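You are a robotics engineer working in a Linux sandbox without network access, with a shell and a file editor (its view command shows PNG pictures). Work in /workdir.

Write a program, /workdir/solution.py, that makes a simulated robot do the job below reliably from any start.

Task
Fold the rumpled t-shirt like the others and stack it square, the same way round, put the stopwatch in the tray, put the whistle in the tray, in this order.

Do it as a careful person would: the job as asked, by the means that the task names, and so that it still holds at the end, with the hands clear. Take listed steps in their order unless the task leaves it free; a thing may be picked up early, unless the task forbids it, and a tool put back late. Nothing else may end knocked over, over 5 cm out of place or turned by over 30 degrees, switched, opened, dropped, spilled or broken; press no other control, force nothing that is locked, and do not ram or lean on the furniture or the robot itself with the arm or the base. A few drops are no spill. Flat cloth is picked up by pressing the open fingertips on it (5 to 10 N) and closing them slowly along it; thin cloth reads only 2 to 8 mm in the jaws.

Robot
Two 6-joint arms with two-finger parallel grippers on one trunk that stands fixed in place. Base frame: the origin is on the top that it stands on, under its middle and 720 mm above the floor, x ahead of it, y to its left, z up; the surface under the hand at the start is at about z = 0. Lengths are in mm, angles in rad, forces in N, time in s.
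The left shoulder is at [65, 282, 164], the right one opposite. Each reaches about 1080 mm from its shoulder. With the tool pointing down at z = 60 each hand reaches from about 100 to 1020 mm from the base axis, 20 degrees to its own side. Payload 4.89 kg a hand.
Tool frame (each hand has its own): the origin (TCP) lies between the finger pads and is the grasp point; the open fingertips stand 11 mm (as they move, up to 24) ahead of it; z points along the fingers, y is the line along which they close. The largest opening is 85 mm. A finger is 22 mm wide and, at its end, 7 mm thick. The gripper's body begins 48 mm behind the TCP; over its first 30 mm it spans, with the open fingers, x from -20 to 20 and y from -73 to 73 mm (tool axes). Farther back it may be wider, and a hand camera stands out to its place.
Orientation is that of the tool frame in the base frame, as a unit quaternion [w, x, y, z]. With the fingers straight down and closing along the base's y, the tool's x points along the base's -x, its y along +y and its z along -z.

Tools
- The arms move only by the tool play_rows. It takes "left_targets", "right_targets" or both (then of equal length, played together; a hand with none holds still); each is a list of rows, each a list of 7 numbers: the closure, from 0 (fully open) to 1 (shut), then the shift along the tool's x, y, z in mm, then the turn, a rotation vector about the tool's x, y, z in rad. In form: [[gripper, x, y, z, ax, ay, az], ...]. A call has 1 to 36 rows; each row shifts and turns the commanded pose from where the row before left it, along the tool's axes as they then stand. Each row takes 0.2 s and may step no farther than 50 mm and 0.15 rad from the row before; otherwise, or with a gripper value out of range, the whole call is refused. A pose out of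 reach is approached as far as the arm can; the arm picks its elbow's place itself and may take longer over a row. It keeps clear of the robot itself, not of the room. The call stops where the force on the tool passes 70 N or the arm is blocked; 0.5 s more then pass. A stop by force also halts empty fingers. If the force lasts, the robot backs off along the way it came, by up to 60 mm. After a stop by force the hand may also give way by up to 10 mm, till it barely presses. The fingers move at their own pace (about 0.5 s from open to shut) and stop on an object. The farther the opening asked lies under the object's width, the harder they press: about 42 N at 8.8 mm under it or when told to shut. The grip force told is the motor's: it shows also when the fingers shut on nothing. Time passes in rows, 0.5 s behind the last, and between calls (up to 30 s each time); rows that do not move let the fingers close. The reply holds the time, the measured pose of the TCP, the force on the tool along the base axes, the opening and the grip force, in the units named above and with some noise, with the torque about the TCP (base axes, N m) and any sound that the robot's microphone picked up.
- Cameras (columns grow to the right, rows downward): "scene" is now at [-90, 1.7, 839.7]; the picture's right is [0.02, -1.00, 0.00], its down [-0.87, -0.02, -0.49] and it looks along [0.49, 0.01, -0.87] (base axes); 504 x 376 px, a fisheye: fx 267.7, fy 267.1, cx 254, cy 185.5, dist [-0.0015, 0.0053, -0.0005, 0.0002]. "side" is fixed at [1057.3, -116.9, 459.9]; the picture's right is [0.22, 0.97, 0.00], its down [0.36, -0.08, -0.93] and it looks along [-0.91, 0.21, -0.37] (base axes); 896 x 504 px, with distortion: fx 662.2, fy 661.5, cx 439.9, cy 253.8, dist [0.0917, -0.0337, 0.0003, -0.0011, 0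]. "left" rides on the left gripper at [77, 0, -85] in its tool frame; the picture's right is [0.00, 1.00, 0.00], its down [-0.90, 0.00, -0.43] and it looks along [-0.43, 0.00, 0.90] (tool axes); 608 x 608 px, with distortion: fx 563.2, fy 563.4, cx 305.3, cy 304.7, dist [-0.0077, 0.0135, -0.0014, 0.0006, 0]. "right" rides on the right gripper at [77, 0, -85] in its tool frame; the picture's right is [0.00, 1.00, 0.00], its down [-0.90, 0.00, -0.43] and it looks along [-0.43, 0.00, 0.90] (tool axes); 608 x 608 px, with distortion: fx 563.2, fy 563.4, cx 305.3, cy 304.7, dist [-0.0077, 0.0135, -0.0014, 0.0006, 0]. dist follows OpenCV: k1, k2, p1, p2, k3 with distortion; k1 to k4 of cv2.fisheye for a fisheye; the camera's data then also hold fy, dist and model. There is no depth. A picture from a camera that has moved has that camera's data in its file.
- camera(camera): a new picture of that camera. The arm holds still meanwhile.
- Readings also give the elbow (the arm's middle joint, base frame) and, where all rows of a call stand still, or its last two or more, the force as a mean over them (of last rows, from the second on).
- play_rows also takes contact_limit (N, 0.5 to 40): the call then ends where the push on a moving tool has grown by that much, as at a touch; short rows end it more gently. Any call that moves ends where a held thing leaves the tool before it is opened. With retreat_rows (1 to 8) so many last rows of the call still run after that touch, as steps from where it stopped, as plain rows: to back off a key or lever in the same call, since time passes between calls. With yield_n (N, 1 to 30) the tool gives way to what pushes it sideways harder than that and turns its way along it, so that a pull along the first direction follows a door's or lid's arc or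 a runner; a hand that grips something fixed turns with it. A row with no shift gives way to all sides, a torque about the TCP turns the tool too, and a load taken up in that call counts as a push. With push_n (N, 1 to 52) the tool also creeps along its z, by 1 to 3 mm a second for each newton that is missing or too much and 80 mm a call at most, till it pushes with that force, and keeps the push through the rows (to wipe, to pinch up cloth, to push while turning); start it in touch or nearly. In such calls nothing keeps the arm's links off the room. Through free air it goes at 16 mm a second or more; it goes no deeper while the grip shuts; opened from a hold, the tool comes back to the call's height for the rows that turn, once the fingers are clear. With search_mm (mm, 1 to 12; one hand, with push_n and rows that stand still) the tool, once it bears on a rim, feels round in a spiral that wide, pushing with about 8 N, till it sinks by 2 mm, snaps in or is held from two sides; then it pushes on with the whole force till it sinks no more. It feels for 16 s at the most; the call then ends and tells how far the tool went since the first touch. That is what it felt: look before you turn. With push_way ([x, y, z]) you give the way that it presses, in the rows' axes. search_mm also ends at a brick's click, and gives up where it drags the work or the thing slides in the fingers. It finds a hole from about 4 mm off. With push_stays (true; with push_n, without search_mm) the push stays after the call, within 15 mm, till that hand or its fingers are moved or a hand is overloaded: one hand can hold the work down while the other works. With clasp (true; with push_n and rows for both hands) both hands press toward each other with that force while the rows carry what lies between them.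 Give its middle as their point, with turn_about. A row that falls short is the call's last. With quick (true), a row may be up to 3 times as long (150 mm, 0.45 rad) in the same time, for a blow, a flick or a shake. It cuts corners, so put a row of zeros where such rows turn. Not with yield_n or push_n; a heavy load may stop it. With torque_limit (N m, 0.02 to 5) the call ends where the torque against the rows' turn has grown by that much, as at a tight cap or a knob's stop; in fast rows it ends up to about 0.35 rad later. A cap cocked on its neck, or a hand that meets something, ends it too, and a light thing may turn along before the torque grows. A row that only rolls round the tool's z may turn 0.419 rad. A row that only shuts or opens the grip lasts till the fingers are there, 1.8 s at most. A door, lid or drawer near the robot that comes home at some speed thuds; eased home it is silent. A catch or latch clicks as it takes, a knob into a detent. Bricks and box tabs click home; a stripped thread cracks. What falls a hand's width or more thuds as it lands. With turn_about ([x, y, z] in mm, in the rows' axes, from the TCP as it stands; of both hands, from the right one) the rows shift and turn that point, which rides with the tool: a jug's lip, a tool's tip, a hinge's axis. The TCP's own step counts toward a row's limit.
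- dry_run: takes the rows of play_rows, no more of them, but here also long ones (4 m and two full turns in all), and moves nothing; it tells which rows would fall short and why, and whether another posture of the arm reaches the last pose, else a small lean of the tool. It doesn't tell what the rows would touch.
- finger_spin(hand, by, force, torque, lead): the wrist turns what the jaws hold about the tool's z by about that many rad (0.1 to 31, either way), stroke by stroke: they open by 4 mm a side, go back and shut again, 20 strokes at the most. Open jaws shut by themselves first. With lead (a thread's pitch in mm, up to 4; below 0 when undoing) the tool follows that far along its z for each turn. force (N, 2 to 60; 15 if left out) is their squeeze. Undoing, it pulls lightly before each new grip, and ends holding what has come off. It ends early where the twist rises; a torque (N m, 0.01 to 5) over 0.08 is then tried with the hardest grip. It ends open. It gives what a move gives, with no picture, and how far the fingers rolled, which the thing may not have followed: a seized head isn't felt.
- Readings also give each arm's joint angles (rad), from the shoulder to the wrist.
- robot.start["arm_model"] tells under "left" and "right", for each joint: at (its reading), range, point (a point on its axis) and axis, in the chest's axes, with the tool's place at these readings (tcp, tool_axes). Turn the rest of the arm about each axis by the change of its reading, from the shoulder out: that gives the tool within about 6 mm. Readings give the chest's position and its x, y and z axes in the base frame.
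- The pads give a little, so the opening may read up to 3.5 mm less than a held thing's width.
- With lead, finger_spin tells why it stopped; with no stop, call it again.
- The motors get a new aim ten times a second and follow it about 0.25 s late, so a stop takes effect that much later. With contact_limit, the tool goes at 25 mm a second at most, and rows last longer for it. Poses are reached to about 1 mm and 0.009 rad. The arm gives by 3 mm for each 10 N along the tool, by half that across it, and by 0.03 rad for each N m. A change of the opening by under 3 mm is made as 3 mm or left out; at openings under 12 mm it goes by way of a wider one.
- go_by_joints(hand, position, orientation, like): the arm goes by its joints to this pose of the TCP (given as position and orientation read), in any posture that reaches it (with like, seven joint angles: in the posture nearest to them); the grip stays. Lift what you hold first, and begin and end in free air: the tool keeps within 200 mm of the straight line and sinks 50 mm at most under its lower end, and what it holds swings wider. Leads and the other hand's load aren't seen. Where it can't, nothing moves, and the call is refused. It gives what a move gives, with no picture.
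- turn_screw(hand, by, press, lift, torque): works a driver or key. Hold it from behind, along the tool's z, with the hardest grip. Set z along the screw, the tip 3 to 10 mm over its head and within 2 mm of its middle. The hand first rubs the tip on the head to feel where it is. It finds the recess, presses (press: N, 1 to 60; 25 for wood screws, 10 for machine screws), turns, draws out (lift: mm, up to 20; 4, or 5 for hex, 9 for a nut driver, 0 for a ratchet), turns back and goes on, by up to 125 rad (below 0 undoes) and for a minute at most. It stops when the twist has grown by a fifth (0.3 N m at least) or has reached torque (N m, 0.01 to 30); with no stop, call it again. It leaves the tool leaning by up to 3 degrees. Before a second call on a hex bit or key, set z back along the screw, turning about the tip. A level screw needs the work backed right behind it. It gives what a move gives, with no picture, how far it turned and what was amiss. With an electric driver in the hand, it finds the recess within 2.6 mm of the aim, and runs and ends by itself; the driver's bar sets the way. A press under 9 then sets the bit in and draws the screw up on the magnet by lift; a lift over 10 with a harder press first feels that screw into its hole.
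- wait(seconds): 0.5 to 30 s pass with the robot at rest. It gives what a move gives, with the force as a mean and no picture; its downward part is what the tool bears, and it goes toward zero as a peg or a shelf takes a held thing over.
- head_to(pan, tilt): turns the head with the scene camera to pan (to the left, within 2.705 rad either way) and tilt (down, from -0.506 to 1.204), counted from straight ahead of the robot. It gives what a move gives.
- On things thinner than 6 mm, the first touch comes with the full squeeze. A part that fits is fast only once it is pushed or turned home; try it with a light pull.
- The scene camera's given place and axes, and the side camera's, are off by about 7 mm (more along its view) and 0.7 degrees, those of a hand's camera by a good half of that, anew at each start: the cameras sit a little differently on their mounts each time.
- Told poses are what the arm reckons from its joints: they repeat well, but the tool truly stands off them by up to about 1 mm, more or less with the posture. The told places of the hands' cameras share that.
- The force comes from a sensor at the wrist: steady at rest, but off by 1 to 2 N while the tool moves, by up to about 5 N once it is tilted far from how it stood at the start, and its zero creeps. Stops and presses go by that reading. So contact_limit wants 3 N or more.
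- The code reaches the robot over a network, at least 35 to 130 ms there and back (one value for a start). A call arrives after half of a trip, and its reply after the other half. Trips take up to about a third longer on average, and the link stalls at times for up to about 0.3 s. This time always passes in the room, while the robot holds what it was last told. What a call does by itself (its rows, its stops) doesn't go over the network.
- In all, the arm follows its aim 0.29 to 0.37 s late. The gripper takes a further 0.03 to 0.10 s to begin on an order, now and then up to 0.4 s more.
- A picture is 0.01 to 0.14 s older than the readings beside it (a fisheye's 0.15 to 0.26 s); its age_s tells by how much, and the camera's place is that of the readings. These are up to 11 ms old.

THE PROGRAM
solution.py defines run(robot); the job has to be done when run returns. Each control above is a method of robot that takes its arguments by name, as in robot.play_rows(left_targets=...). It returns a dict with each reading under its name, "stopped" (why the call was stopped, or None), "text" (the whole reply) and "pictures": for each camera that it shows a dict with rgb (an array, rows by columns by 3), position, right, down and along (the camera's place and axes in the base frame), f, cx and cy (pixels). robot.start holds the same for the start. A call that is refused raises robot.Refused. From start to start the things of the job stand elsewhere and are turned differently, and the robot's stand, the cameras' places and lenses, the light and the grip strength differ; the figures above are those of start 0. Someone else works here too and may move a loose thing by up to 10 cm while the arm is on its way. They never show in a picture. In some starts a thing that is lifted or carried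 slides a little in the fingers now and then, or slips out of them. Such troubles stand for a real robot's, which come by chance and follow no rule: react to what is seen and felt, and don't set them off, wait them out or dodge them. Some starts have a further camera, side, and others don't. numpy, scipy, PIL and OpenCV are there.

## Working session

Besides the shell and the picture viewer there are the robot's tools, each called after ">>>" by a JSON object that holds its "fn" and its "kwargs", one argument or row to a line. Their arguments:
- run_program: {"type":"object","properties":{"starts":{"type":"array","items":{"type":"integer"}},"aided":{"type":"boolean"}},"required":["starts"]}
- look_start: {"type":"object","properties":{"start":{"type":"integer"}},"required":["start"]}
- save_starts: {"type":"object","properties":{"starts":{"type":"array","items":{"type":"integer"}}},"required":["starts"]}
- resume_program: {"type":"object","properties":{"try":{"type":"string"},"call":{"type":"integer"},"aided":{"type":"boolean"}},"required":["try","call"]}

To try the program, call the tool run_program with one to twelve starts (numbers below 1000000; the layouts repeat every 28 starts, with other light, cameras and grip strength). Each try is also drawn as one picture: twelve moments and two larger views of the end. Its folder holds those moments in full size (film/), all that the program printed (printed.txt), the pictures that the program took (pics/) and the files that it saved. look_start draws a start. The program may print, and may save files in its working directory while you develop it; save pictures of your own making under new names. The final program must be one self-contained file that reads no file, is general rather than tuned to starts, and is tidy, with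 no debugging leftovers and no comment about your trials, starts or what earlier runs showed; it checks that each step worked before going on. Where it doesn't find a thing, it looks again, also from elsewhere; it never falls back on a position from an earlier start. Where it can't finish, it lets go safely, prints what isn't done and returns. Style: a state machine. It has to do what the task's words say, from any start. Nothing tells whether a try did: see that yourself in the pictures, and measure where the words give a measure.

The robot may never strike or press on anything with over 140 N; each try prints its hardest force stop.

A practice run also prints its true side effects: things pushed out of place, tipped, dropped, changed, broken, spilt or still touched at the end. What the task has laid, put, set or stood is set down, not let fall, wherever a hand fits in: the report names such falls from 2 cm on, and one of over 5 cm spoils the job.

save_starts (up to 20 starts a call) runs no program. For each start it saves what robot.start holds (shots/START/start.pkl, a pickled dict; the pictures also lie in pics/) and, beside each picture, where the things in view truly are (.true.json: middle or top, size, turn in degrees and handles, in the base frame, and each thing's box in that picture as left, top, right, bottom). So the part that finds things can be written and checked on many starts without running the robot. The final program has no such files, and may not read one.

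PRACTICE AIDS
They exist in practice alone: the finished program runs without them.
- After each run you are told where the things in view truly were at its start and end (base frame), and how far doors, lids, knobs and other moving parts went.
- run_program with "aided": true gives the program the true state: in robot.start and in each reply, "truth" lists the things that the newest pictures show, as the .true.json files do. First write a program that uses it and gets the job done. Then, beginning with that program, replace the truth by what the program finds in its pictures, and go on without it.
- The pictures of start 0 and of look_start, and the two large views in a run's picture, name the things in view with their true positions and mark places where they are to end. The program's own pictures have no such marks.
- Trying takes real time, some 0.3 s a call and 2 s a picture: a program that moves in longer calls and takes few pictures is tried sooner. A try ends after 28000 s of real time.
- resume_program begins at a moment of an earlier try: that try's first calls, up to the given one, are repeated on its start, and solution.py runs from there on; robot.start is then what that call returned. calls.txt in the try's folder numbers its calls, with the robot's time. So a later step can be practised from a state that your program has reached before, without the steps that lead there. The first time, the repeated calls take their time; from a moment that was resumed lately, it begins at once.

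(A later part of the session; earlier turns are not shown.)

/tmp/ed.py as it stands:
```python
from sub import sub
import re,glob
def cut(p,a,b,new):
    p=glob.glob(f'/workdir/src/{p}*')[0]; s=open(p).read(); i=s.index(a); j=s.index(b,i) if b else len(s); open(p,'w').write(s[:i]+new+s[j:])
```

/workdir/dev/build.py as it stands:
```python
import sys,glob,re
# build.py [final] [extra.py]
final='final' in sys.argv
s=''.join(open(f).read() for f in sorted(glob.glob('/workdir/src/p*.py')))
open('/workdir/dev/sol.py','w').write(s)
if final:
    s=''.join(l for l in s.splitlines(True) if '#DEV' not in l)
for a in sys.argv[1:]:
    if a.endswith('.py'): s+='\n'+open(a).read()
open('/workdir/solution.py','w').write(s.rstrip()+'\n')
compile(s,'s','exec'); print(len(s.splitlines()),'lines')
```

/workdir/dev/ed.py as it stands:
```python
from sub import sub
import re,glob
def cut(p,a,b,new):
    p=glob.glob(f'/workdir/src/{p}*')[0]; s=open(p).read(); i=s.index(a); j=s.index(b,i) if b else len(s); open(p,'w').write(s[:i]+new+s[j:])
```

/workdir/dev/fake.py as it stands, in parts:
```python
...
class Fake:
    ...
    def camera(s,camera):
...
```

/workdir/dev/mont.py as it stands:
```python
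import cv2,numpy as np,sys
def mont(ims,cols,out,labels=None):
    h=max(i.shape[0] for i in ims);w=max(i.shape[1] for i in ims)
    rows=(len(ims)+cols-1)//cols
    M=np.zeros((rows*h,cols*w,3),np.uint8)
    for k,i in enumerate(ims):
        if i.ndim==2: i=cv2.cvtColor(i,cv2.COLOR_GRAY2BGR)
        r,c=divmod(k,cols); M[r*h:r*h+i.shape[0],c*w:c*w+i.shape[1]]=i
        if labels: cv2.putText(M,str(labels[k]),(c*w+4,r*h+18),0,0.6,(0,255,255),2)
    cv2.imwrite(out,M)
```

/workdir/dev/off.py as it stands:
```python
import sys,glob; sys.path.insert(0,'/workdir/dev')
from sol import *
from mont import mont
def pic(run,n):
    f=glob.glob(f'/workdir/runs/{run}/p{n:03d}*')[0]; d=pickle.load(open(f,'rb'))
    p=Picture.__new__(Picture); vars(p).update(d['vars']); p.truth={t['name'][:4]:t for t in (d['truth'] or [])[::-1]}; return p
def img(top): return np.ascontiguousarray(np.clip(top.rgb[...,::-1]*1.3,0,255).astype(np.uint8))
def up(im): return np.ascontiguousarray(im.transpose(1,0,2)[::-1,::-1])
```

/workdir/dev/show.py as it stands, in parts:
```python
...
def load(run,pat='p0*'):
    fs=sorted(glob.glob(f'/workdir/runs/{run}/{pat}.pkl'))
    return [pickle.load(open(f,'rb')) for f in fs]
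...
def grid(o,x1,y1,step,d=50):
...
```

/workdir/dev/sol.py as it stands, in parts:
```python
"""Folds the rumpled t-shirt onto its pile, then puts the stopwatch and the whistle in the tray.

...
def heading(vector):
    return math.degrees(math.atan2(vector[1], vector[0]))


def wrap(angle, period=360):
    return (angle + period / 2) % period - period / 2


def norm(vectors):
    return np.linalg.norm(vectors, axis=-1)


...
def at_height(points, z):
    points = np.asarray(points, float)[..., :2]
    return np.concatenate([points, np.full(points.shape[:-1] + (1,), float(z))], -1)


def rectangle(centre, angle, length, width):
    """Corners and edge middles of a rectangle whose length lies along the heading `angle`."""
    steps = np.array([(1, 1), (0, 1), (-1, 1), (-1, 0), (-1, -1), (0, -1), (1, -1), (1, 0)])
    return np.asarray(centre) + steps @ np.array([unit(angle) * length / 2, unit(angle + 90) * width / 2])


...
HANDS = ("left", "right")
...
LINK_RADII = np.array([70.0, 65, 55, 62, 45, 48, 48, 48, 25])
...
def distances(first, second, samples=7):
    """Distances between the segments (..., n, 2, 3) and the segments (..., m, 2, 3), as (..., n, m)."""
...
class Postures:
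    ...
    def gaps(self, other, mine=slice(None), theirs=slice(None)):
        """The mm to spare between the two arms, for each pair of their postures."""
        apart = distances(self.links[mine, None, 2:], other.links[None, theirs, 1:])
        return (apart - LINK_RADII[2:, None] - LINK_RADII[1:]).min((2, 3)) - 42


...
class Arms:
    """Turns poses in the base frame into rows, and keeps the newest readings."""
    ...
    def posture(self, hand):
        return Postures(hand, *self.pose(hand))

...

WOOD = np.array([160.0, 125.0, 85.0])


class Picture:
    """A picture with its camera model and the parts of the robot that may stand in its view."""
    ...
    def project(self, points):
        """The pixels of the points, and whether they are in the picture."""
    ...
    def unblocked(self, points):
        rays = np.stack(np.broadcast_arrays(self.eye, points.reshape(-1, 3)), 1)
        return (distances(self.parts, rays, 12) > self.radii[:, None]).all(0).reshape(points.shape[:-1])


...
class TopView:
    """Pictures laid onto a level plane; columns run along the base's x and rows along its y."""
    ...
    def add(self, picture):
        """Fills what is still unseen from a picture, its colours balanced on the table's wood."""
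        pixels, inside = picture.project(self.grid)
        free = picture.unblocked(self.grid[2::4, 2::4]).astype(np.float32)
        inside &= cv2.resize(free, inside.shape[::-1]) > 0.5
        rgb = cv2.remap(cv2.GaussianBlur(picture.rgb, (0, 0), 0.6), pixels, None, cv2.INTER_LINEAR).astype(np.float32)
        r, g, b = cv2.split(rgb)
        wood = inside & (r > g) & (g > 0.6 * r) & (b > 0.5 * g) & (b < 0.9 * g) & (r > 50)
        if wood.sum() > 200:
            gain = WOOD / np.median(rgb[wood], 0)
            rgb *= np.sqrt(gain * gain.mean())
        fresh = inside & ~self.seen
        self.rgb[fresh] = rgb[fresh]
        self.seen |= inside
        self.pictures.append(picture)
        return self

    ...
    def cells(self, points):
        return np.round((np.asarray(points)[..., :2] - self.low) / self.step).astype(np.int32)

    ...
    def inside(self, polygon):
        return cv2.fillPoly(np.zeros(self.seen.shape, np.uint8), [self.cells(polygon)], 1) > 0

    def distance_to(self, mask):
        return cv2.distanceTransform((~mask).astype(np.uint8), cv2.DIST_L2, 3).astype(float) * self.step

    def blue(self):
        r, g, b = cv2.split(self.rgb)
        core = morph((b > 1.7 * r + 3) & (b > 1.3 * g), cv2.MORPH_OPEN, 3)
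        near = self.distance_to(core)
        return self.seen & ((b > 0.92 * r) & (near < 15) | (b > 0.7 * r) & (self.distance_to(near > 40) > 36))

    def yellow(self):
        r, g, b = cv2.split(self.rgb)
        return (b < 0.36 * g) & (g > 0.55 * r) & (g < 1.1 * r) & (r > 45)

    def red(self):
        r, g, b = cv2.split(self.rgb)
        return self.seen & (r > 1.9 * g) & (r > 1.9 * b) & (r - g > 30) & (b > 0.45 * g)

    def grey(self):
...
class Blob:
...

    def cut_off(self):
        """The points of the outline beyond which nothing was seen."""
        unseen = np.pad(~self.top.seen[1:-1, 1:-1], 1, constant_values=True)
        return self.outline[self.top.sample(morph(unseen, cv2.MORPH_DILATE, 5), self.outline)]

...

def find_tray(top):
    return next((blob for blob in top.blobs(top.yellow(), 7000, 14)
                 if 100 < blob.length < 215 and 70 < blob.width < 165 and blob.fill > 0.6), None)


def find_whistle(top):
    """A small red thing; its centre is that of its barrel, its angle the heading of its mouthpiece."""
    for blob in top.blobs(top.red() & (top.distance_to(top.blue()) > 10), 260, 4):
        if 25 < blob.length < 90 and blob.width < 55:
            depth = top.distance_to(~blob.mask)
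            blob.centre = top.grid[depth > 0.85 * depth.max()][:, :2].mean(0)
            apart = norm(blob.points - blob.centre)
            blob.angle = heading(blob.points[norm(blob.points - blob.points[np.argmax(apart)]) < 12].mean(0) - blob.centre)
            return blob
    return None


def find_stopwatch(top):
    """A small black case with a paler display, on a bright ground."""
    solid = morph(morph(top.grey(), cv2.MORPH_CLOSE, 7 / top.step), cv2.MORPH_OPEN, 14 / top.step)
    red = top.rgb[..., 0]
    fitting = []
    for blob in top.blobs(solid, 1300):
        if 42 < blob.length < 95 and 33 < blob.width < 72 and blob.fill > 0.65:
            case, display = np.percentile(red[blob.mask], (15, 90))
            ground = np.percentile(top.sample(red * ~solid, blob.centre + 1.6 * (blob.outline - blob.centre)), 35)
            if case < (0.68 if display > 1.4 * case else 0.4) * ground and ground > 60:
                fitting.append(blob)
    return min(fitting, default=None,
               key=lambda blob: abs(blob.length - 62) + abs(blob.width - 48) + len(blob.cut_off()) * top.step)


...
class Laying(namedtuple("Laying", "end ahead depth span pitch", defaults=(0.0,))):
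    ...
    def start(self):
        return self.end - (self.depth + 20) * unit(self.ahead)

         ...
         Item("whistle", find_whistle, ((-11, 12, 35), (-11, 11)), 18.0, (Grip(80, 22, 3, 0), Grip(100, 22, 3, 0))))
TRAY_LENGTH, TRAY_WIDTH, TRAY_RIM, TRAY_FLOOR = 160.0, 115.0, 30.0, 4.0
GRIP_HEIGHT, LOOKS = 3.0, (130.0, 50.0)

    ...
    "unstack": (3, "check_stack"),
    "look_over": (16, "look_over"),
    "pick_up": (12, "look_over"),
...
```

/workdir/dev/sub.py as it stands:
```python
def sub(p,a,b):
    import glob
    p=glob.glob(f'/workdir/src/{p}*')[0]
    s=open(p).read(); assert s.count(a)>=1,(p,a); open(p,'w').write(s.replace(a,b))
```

View /workdir/v/a.png

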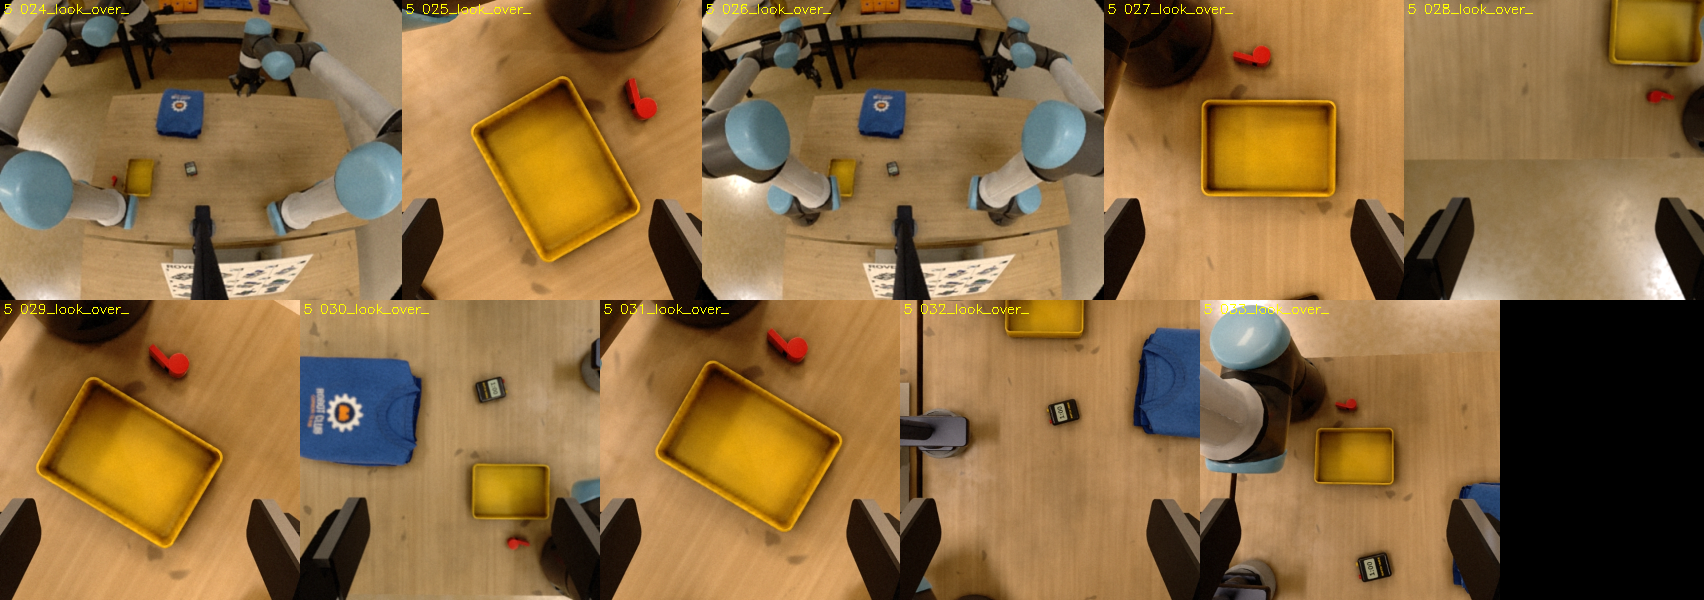

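```bash
cd /workdir && ls shots | wc -l; ls dev; cat > dev/t1.py <<'E'
import sys; sys.path.insert(0,'/workdir/dev')
from off import *
ims=[]
for k in (25,27,29,30):
    top=TopView((0,60),(400,470),1.0,30).add(pic('030_start5',k))
    im=img(top); m=top.yellow(); 
    r,g,b=cv2.split(top.rgb)
    ims+=[im,cv2.applyColorMap(np.clip(b/(g+1)*300,0,255).astype(np.uint8),cv2.COLORMAP_JET)]
    cs,_=cv2.findContours(m.astype(np.uint8),cv2.RETR_LIST,cv2.CHAIN_APPROX_NONE); cv2.drawContours(im,cs,-1,(255,0,0))
    tr=top.inside(rectangle((208,265),0,150,105)); print(np.percentile((b/(g+1))[tr],(5,50,95)),np.percentile((b/(g+1))[~tr&top.seen&(r>45)],(5,20,50,95)))
mont([cv2.resize(i,(300,300)) for i in ims],4,'/workdir/v/a.png')
E
python3 dev/t1.py
```

```text
28
base.py
build.py
dbg1.py
e1.py
e2.py
e20.py
e3.py
e4.py
e5.py
e6.py
e7.py
e8.py
e9.py
ed.py
ex.py
fake.py
items.py
kin.py
last.py
lay.py
lib.py
m.py
mont.py
off.py
pat.py
pm.py
r.sh
refit.py
s1.py
s2.py
shirt.py
show.py
sol.py
st.py
sub.py
sum.sh
sv.sh
t.py
t1.py
v.py
[0.01037232 0.0733194  0.12178079] [0.13891205 0.43451899 0.5887388  0.72046173]
[0.014161   0.06555233 0.12118573] [0.25032422 0.50478548 0.60545832 0.70816648]
[0.01104469 0.09818964 0.16082313] [0.15480726 0.44702229 0.57004726 0.69156563]
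[0.         0.09721132 0.19187162] [0.43963167 0.62979704 0.65692246 0.73601656]
```

View /workdir/v/a.png

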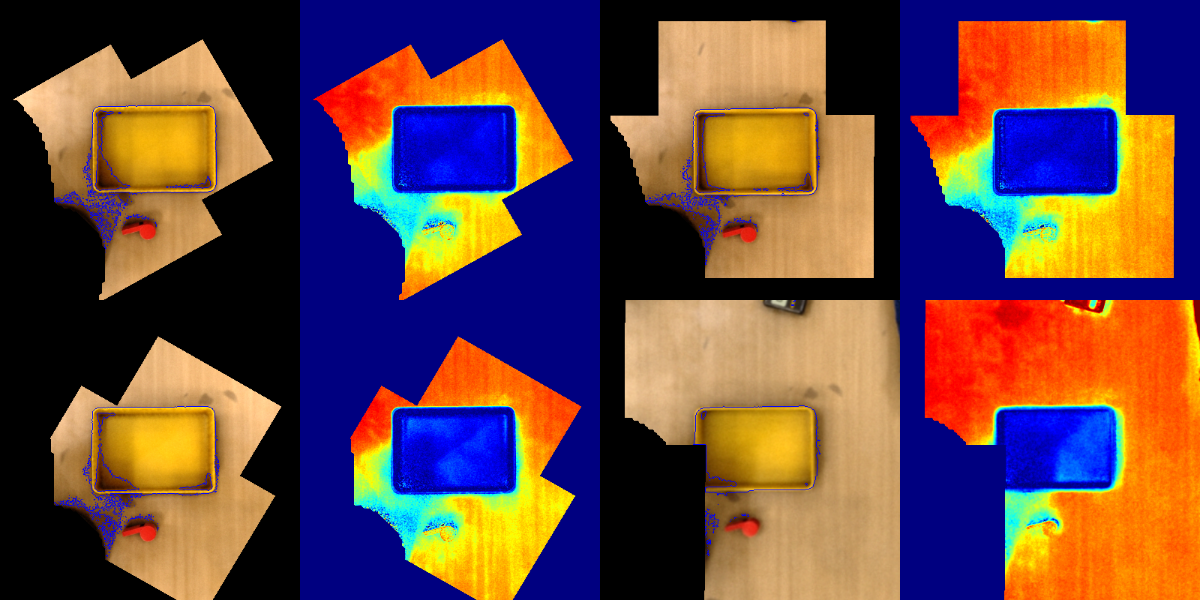

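```bash
cd /workdir && cat > dev/vt.py <<'E'
"""vt.py NAME STRENGTH [runs]: finder test on saved close pictures with colour distortion"""
import sys,os; sys.path.insert(0,'/workdir/dev')
from off import *
name,S=sys.argv[1],float(sys.argv[2]); rng=np.random.default_rng(int(os.environ.get('SEED',0)))
def aug(rgb):
    x=rgb.astype(np.float32)/255
    x=x*np.exp(rng.uniform(-1,1,3)*[.08,.04,.1]*S)*np.exp(rng.uniform(-.25,.2)*S)
    m=x.mean(-1,keepdims=True); x=m+(x-m)*np.exp(rng.uniform(-.2,.2)*S)
    x=np.clip(x,0,1); x=0.5*(x/0.5)**np.exp(rng.uniform(-.18,.18)*S)
    return np.clip(x*255+rng.normal(0,2*S+1e-9,x.shape),0,255).astype(np.uint8)
finder,z,size,key={'tray':(find_tray,30,(170,125),'match'),'whistle':(find_whistle,9,(60,60),'whis'),'stopwatch':(find_stopwatch,10,(80,80),'stop'),'pile':(find_pile,30,(225,255),'fold')}[name]
runs=sys.argv[3].split(',') if len(sys.argv)>3 else ['02[3-9]','0[3-9]?']
E=[];bad=[]
for f in sorted(sum([glob.glob(f'/workdir/runs/{r}_*/p*pkl') for r in runs],[])):
    if 'side' in f or ('scene' in f)!=bool(os.environ.get('SCENE')): continue
    if not any(s in f for s in (('survey','_stack_') if name=='pile' else ('look_over','pick_up','survey'))) or 'check' in f: continue
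    d=pickle.load(open(f,'rb')); T=[t for t in d['truth'] or [] if t['name'].startswith(key)]
    if not T: continue
    t=max(T,key=lambda t:t.get('centre',[0,0,0])[2]); c=np.array(t.get('centre') or t['top'])
    p=Picture.__new__(Picture); vars(p).update(d['vars'])
    zz=z+(8 if name in('whistle','stopwatch') and c[2]>12 else 0)
    pts=at_height(rectangle(c[:2],t['yaw'],*size),zz)
    if not (p.project(pts)[1]&p.unblocked(pts)).all() or norm(p.eye[:2]-c[:2])>0.9*p.eye[2]: continue
    if S: p.rgb=aug(p.rgb)
    R={'tray':255,'pile':450}.get(name,215)
    top=(TopView((-70,-800),(690,800),3.0,15) if 'scene' in f else TopView(c[:2]-R,c[:2]+R,2.0 if name=='pile' else 1.0,zz)).add(p)
    tr=[x for x in d['truth'] if x['name'].startswith('match')]
    if zz!=z and tr: top.seen&=top.inside(rectangle(tr[0]['top'][:2],tr[0]['yaw'],160,115))
    b=finder(top)
    e=(999,0,0,0) if b is None else (norm(b.centre-c[:2]),abs(wrap(b.angle-t['yaw'],90)),b.length,b.width)
    E.append(e)
    if e[0]>(20 if name=='whistle' else 12)+15*('scene' in f) or e[1]>(20 if name=='whistle' else 7) and 'scene' not in f:
        im=img(top)
        if b: cv2.polylines(im,[top.cells(b.outline)],True,(255,0,0))
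        w=int(2.2*size[0]/top.step); im=cv2.resize(cv2.getRectSubPix(im,(w,w),tuple(map(float,top.cells(c)))),(200,200))
        cv2.putText(im,f[14:].replace('start','')[:12]+' %d %d'%e[:2],(3,13),0,0.4,(0,255,255),1); bad.append(im)
E=np.array(E); ok=E[E[:,0]<999]
print(name,S,'n',len(E),'missed',len(E)-len(ok),'bad',len(bad),'pct 2/50/98',np.percentile(ok,(2,50,98),axis=0).T.round(1).tolist())
if bad: mont(bad[::max(1,len(bad)//16)][:16],8,'/workdir/v/a.png')
E
for n in tray whistle; do python3 dev/vt.py $n 0 & python3 dev/vt.py $n 1; wait; done; for n in pile stopwatch; do python3 dev/vt.py $n 0 & python3 dev/vt.py $n 1; wait; done
```

```text
tray 0.0 n 108 missed 43 bad 44 pct 2/50/98 [[0.7, 3.5, 10.4], [0.0, 0.3, 0.9], [158.1, 161.0, 174.4], [113.5, 117.3, 125.0]]
tray 1.0 n 108 missed 38 bad 39 pct 2/50/98 [[0.4, 3.6, 11.1], [0.0, 0.3, 1.2], [156.4, 161.6, 174.3], [112.9, 117.5, 129.7]]
whistle 0.0 n 155 missed 0 bad 1 pct 2/50/98 [[4.9, 8.5, 16.1], [11.7, 14.7, 17.4], [43.3, 48.3, 56.9], [20.5, 23.7, 29.4]]
whistle 1.0 n 155 missed 35 bad 41 pct 2/50/98 [[2.3, 9.3, 16.6], [7.0, 14.7, 34.9], [40.5, 48.2, 56.5], [18.9, 23.9, 31.4]]
pile 0.0 n 39 missed 0 bad 0 pct 2/50/98 [[0.9, 3.4, 7.9], [0.0, 0.4, 1.0], [232.1, 238.1, 243.2], [208.3, 213.5, 218.0]]
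pile 1.0 n 39 missed 0 bad 0 pct 2/50/98 [[0.6, 3.2, 7.8], [0.0, 0.5, 0.9], [233.4, 238.1, 242.6], [207.8, 213.0, 217.9]]
stopwatch 0.0 n 162 missed 0 bad 1 pct 2/50/98 [[0.6, 3.3, 8.9], [0.0, 0.4, 1.7], [57.0, 61.2, 75.2], [43.2, 46.2, 50.5]]
stopwatch 1.0 n 162 missed 1 bad 3 pct 2/50/98 [[0.5, 3.4, 10.2], [0.0, 0.4, 2.2], [57.7, 61.4, 74.6], [44.0, 46.4, 50.9]]
```

```bash
cd /workdir && PYTHONPATH=dev:$PYTHONPATH python3 - <<'E'
from ed import *
sub('p3','''    def yellow(self):
        r, g, b = cv2.split(self.rgb)
        return (b < 0.36 * g) & (g > 0.55 * r) & (g < 1.1 * r) & (r > 45)
''','''    def yellow(self, strictness=1.0):
        r, g, b = cv2.split(self.rgb)
        return (g - 1.9 * b > 24 * strictness) & (g > 0.5 * r) & (g < 1.15 * r)
''')
sub('p3','''    def red(self):
        r, g, b = cv2.split(self.rgb)
        return self.seen & (r > 1.9 * g) & (r > 1.9 * b) & (r - g > 30) & (b > 0.45 * g)
''','''    def red(self, strictness=1.0):
        r, g, b = cv2.split(self.rgb)
        return self.seen & (r - 2.8 * g + 1.3 * np.minimum(b, g) > 22 * strictness)
''')
sub('p3','''WOOD = np.array([160.0, 125.0, 85.0])
''','''WOOD = np.array([160.0, 125.0, 85.0])
STRICTNESSES = (1.0, 1.8, 0.5)
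TRAY_LENGTH, TRAY_WIDTH, TRAY_RIM, TRAY_FLOOR = 160.0, 115.0, 30.0, 4.0
''')
sub('p5','''TRAY_LENGTH, TRAY_WIDTH, TRAY_RIM, TRAY_FLOOR = 160.0, 115.0, 30.0, 4.0
''','')
cut('p3','def find_tray','def find_stopwatch','''def find_tray(top):
    """A yellow rectangle, or a good part of one."""
    blobs = [blob for strictness in STRICTNESSES for blob in top.blobs(top.yellow(strictness), 7000, 14)
             if 100 < blob.length < 215 and 70 < blob.width < 165 and blob.fill > 0.6]
    return min(blobs, key=lambda blob: blob.misfit(TRAY_LENGTH, TRAY_WIDTH), default=None)


def find_whistle(top):
    """A small red thing; its centre is that of its barrel, its angle the heading of its mouthpiece."""
    off_cloth = top.distance_to(top.blue()) > 10
    blobs = [blob for strictness in STRICTNESSES for blob in top.blobs(top.red(strictness) & off_cloth, 260, 4)
             if 25 < blob.length < 90 and blob.width < 55 and top.red(1.3)[blob.mask].mean() > 0.25]
    blob = min(blobs, key=lambda blob: blob.misfit(47, 23) - 30 * top.red(2.2)[blob.mask].any(), default=None)
    if blob:
        depth = top.distance_to(~blob.mask)
        blob.centre = top.grid[depth > 0.85 * depth.max()][:, :2].mean(0)
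        farthest = blob.points[np.argmax(norm(blob.points - blob.centre))]
        blob.angle = heading(blob.points[norm(blob.points - farthest) < 12].mean(0) - blob.centre)
    return blob


''')
sub('p3','''    return min(fitting, default=None,
               key=lambda blob: abs(blob.length - 62) + abs(blob.width - 48) + len(blob.cut_off()) * top.step)''','''    return min(fitting, key=lambda blob: blob.misfit(62, 48) + len(blob.cut_off()) * top.step, default=None)''')
sub('p3','''    def cut_off(self):''','''    def misfit(self, length, width):
        return abs(self.length - length) + abs(self.width - width)

    def cut_off(self):''')
E
python3 dev/build.py
for n in tray whistle; do python3 dev/vt.py $n 0 & SCENE=1 python3 dev/vt.py $n 1; wait;  python3 dev/vt.py $n 1.2; done
```

```text
1641 lines
tray 1.0 n 46 missed 0 bad 0 pct 2/50/98 [[1.7, 8.5, 21.0], [0.0, 0.9, 2.5], [157.4, 170.6, 177.8], [113.7, 120.1, 136.2]]
tray 0.0 n 108 missed 0 bad 0 pct 2/50/98 [[0.5, 3.5, 9.1], [0.0, 0.3, 0.9], [157.5, 163.1, 166.4], [113.6, 118.0, 121.7]]
tray 1.2 n 108 missed 6 bad 9 pct 2/50/98 [[0.4, 3.6, 15.2], [0.0, 0.3, 1.0], [157.8, 162.6, 179.0], [113.5, 117.8, 143.6]]
whistle 1.0 n 63 missed 2 bad 7 pct 2/50/98 [[3.0, 12.9, 40.1], [9.6, 15.0, 23.3], [33.1, 41.2, 47.6], [17.9, 24.0, 32.0]]
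whistle 0.0 n 155 missed 0 bad 0 pct 2/50/98 [[5.7, 9.0, 15.6], [13.1, 14.8, 16.0], [45.3, 48.0, 57.5], [21.6, 23.0, 27.5]]
whistle 1.2 n 155 missed 0 bad 1 pct 2/50/98 [[5.6, 8.9, 15.6], [13.1, 14.7, 16.1], [45.2, 47.8, 58.3], [21.1, 23.1, 28.0]]
```

View /workdir/v/a.png

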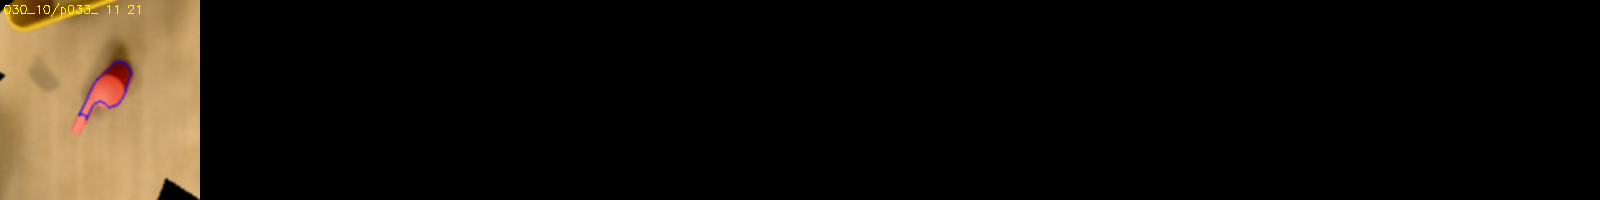

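```bash
cd /workdir && PYTHONPATH=dev:$PYTHONPATH python3 - <<'E'
from ed import *
sub('p3','(g - 1.9 * b > 24 * strictness)','(g - 1.9**strictness * b > 24)')
sub('p3','STRICTNESSES = (1.0, 1.8, 0.5)','STRICTNESSES = (1.0, 1.8, 0.6)')
sub('p3','(g > 0.6 * r) & (b > 0.5 * g) & (b < 0.9 * g)','(g > 0.52 * r) & (b > 0.42 * g) & (b < 0.92 * g)')
E
python3 dev/build.py
python3 dev/vt.py tray 1.2; cp v/a.png v/b.png;  SCENE=1 python3 dev/vt.py whistle 1; cp v/a.png v/c.png; SEED=3 python3 dev/vt.py stopwatch 1.2; python3 - <<'E'
import sys; sys.path.insert(0,'dev')
import cv2
from mont import mont
mont([cv2.imread(f'v/{k}.png') for k in 'bca'],1,'v/a.png')
E
```

```text
1641 lines
tray 1.2 n 108 missed 14 bad 14 pct 2/50/98 [[0.7, 3.6, 10.0], [0.0, 0.4, 1.1], [157.9, 161.1, 172.7], [113.2, 116.4, 126.2]]
whistle 1.0 n 63 missed 4 bad 9 pct 2/50/98 [[2.9, 12.9, 40.0], [7.8, 15.3, 22.1], [32.7, 41.9, 45.9], [20.1, 24.0, 30.5]]
stopwatch 1.2 n 162 missed 1 bad 2 pct 2/50/98 [[0.5, 3.3, 8.6], [0.0, 0.4, 3.0], [58.0, 61.7, 73.3], [44.0, 46.6, 53.6]]
```

View /workdir/v/a.png

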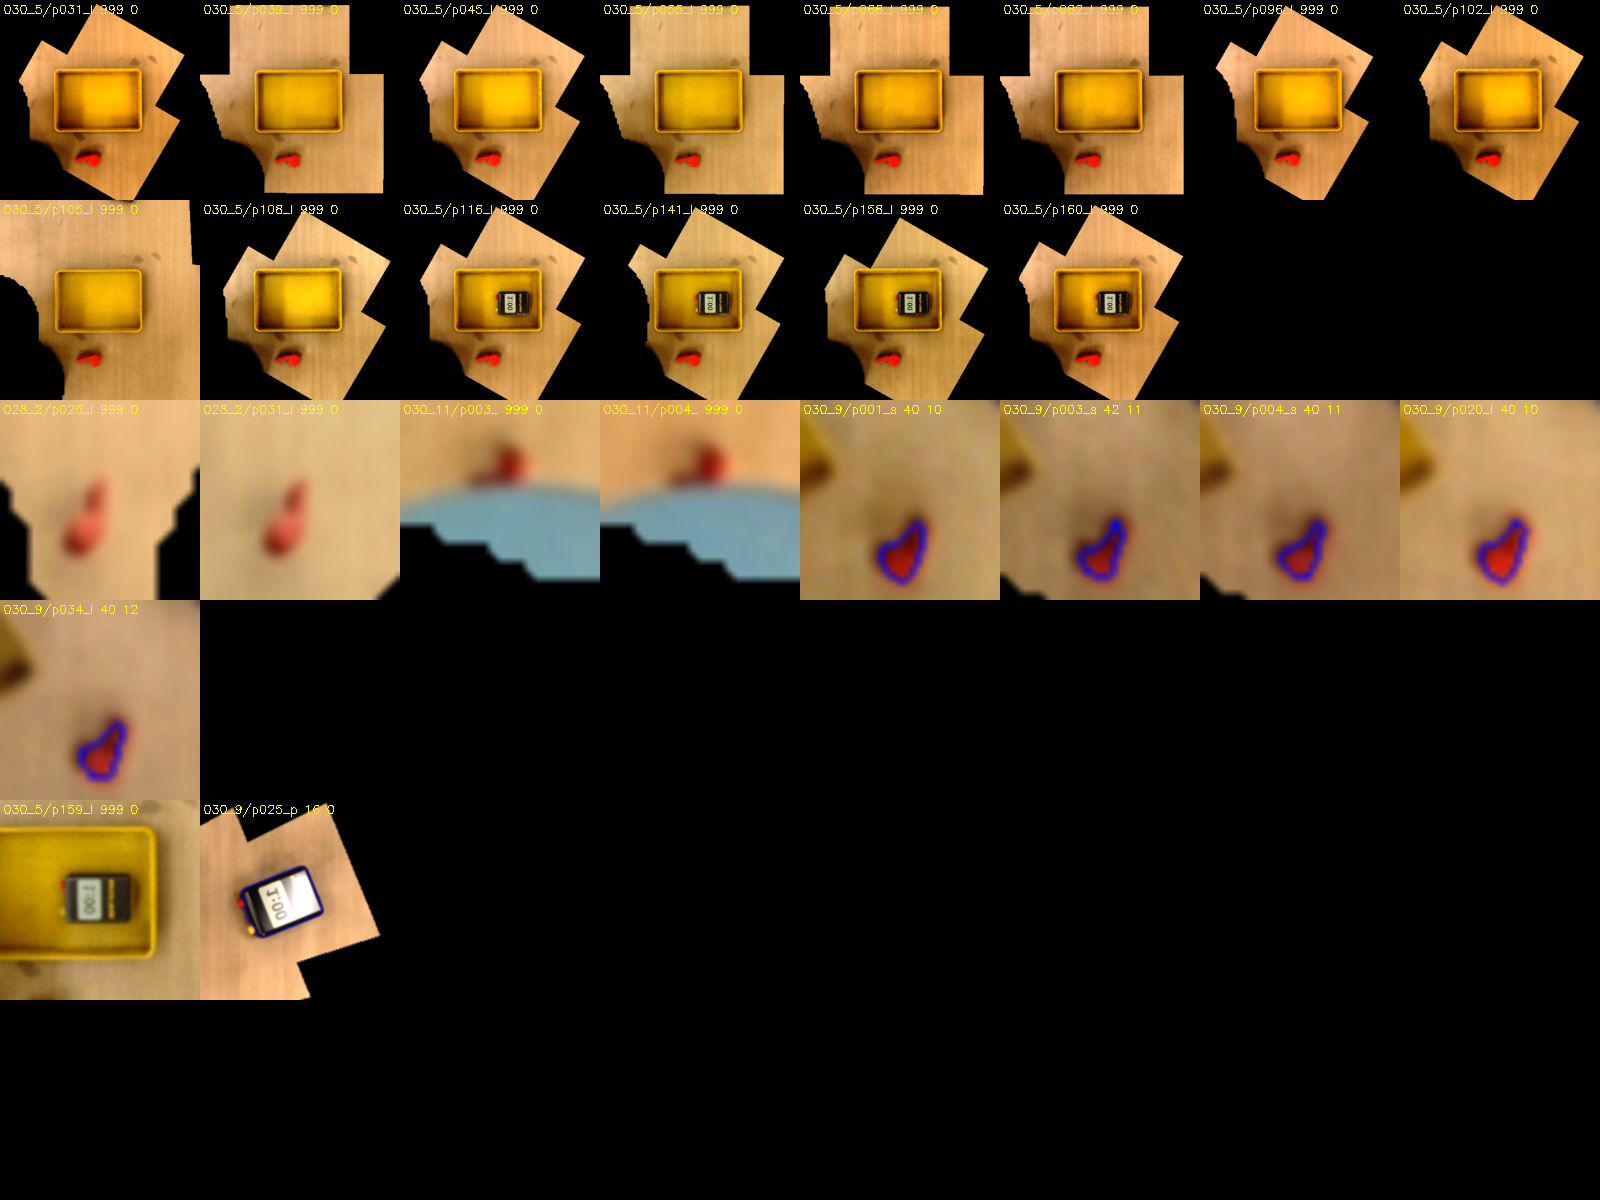

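```bash
cd /workdir && PYTHONPATH=dev:$PYTHONPATH python3 - <<'E'
from ed import *
sub('p3','(g - 1.9**strictness * b > 24)','(g - 1.9**strictness * b > 24 * strictness)')
sub('p3','STRICTNESSES = (1.0, 1.8, 0.6)\n','')
sub('p3','for strictness in STRICTNESSES for blob in top.blobs(top.yellow','for strictness in (1, 1.9, 0.6) for blob in top.blobs(top.yellow')
sub('p3','for strictness in STRICTNESSES for blob in top.blobs(top.red','for strictness in (1, 1.8, 0.3, -1) for blob in top.blobs(top.red')
sub('p3','top.red(1.3)[blob.mask].mean() > 0.25','top.red()[blob.mask].mean() > 0.2')
sub('p3','- 30 * top.red(2.2)[blob.mask].any()','- 30 * top.red(2)[blob.mask].any()')
E
python3 dev/build.py
python3 dev/vt.py tray 1.2 &  SCENE=1 python3 dev/vt.py whistle 1; wait; python3 dev/vt.py whistle 1.2 & SCENE=1 python3 dev/vt.py stopwatch 0; SCENE=1 python3 dev/vt.py stopwatch 1; wait; ls runs/030_start16/ runs/030_start16/film | tail -22; grep -E "pics|json" -r runs/030_start16/calls.txt | head -3
```

```text
1640 lines
whistle 1.0 n 63 missed 0 bad 5 pct 2/50/98 [[3.1, 13.7, 40.8], [6.6, 14.7, 38.3], [33.1, 45.0, 51.5], [23.2, 26.4, 33.7]]
tray 1.2 n 108 missed 1 bad 1 pct 2/50/98 [[0.5, 3.6, 9.2], [0.0, 0.4, 1.0], [156.9, 162.2, 173.8], [112.5, 117.3, 123.4]]
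stopwatch 0.0 n 105 missed 0 bad 0 pct 2/50/98 [[1.9, 12.0, 22.0], [0.2, 2.1, 15.0], [51.1, 58.3, 67.4], [40.6, 45.0, 56.7]]
whistle 1.2 n 155 missed 0 bad 1 pct 2/50/98 [[5.6, 8.9, 15.8], [13.0, 14.6, 16.1], [45.7, 47.9, 58.3], [22.0, 23.2, 28.2]]
stopwatch 1.0 n 105 missed 2 bad 2 pct 2/50/98 [[1.8, 12.0, 22.0], [0.1, 2.8, 14.8], [54.0, 59.0, 69.0], [39.0, 45.2, 56.6]]
p014_halve_side.pkl
p015_inspect_right.pkl
p016_stack_left.pkl
p017_stack_left.pkl
p018_stack_side.pkl
pics
printed.txt
solution.py

runs/030_start16/film:
00_0s.png
01_10s.png
02_15s.png
03_44s.png
04_58s.png
05_78s.png
06_90s.png
07_108s.png
08_123s.png
09_158s.png
10_179s.png
11_205s.png
```

View /workdir/runs/030_start16/film.png

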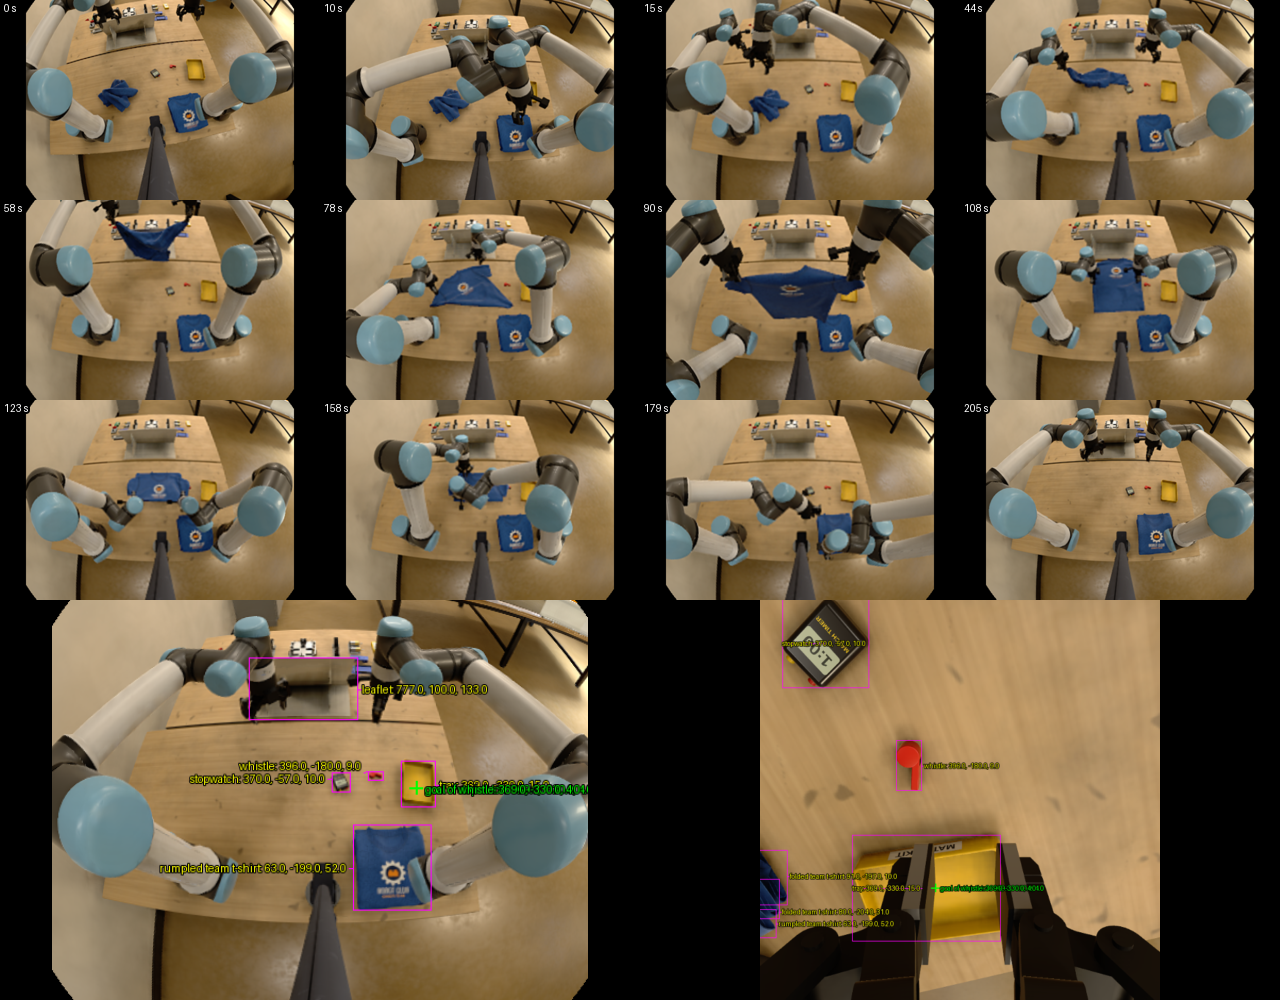

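```bash
cd /workdir && grep -E " (19[0-9])\.[0-9] s" runs/030_start16/calls.txt | head -5; cat > dev/dump.py <<'E'
def run(robot):
    pickle.dump({k: v for k, v in robot.start.items()}, open("state.pkl", "wb"))
    pickle.dump(robot.camera(camera="side"), open("side.pkl", "wb"))
E
python3 dev/build.py dev/dump.py
```

```text
76 190.8 s play_rows
77 192.5 s play_rows
78 193.9 s play_rows
79 195.1 s play_rows
80 196.3 s play_rows
1644 lines
```

>>> {"fn": "resume_program", "kwargs": {
  "try": "030_start16",
  "call": 77,
  "aided": true
}}

```text
start 16: the program ran to its end; ended at 193 s after 1 calls; force stops 0; side effects: none; picture: runs/031_start16/film.png
truly, at the start (base frame, mm): rumpled team t-shirt middle [279.0, 210.0, 26.0], its own corners (two of the hem, then the upper outer ends) [[222.0, 196.0, 6.0], [255.0, 238.0, 2.0], [284.0, 176.0, 1.0], [300.0, 355.0, 7.0]], the middle of its top edge [325.0, 242.0, 2.0], 20% lying open; stopwatch middle [384.0, -50.0, 10.0], turned 116.0 degrees; match tray top [369.0, -330.0, 4.0], turned 172.0 degrees; whistle middle [419.0, -178.0, 9.0], turned -115.0 degrees; tray middle [369.0, -330.0, 15.0], turned 172.0 degrees; leaflet middle [777.0, 100.0, 133.0], turned 90.0 degrees
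truly, at the end (base frame, mm): rumpled team t-shirt middle [63.0, -199.0, 52.0], its own corners (two of the hem, then the upper outer ends) [[183.0, -166.0, 43.0], [186.0, -236.0, 43.0], [76.0, -165.0, 42.0], [84.0, -244.0, 57.0]], the middle of its top edge [180.0, -194.0, 48.0], 28% lying open; stopwatch middle [370.0, -57.0, 10.0], turned 111.0 degrees; match tray top [369.0, -330.0, 4.0], turned 172.0 degrees; whistle middle [396.0, -180.0, 9.0], turned -114.0 degrees; folded team t-shirt middle [80.0, -204.0, 31.0], turned -86.0 degrees; folded team t-shirt middle [91.0, -197.0, 10.0], turned -89.0 degrees; tray middle [369.0, -330.0, 15.0], turned 172.0 degrees
```

```bash
cd /workdir && cat > dev/t1.py <<'E'
import sys; sys.path.insert(0,'/workdir/dev')
from off import *
d=sorted(glob.glob('/workdir/runs/*_start16/state.pkl'))[-1]
class R: start=pickle.load(open(d,'rb'))
a=Arms(R)
np.set_printoptions(linewidth=200,suppress=True)
for h in HANDS: print(h,R.start[h+'_joint angles'],a.posture(h).joints.round(2),R.start[h+'_elbow'],a.posture(h).spare)
l,r=a.posture('left'),a.posture('right')
print((distances(l.links,r.links,15)-LINK_RADII[:,None]-LINK_RADII-42).round()[0]); print(l.gaps(r),r.gaps(l))
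cv2.imwrite('/workdir/v/a.png',pickle.load(open(d.replace('state','side'),'rb'))['pictures']['side']['rgb'][:,:600,::-1])
E
python3 dev/t1.py
```

```text
left [1.038, -0.105, 0.0, 2.108, 2.491, 1.356, -2.402] [[ 1.04 -0.11  2.11  2.49  1.35 -2.4 ]] [30.9, 455.0, 587.0] [81.39593434]
right [1.384, -0.38, 0.0, 2.365, 1.319, 1.702, 2.981] [[ 1.39 -0.38  2.36  1.32  1.7   2.98]] [24.0, -573.8, 559.0] [7.63664432]
[[658. 649. 659. 885. 527. 508. 413. 413. 440.]
 [602. 573. 583. 814. 483. 442. 348. 348. 371.]
 [612. 583. 593. 773. 469. 422. 341. 341. 381.]
 [749. 721. 724. 772. 510. 464. 417. 417. 552.]
 [486. 491. 524. 609. 257. 254. 230. 230. 340.]
 [408. 411. 425. 523. 171. 164. 114. 114. 247.]
 [373. 378. 394. 449. 110. 107. 107. 107. 247.]
 [220. 225. 270. 412.  41.  38.  44.  44. 117.]
 [282. 287. 348. 434.  83.  80. 134. 134. 220.]]
[[38.38998441]] [[38.03110421]]
```

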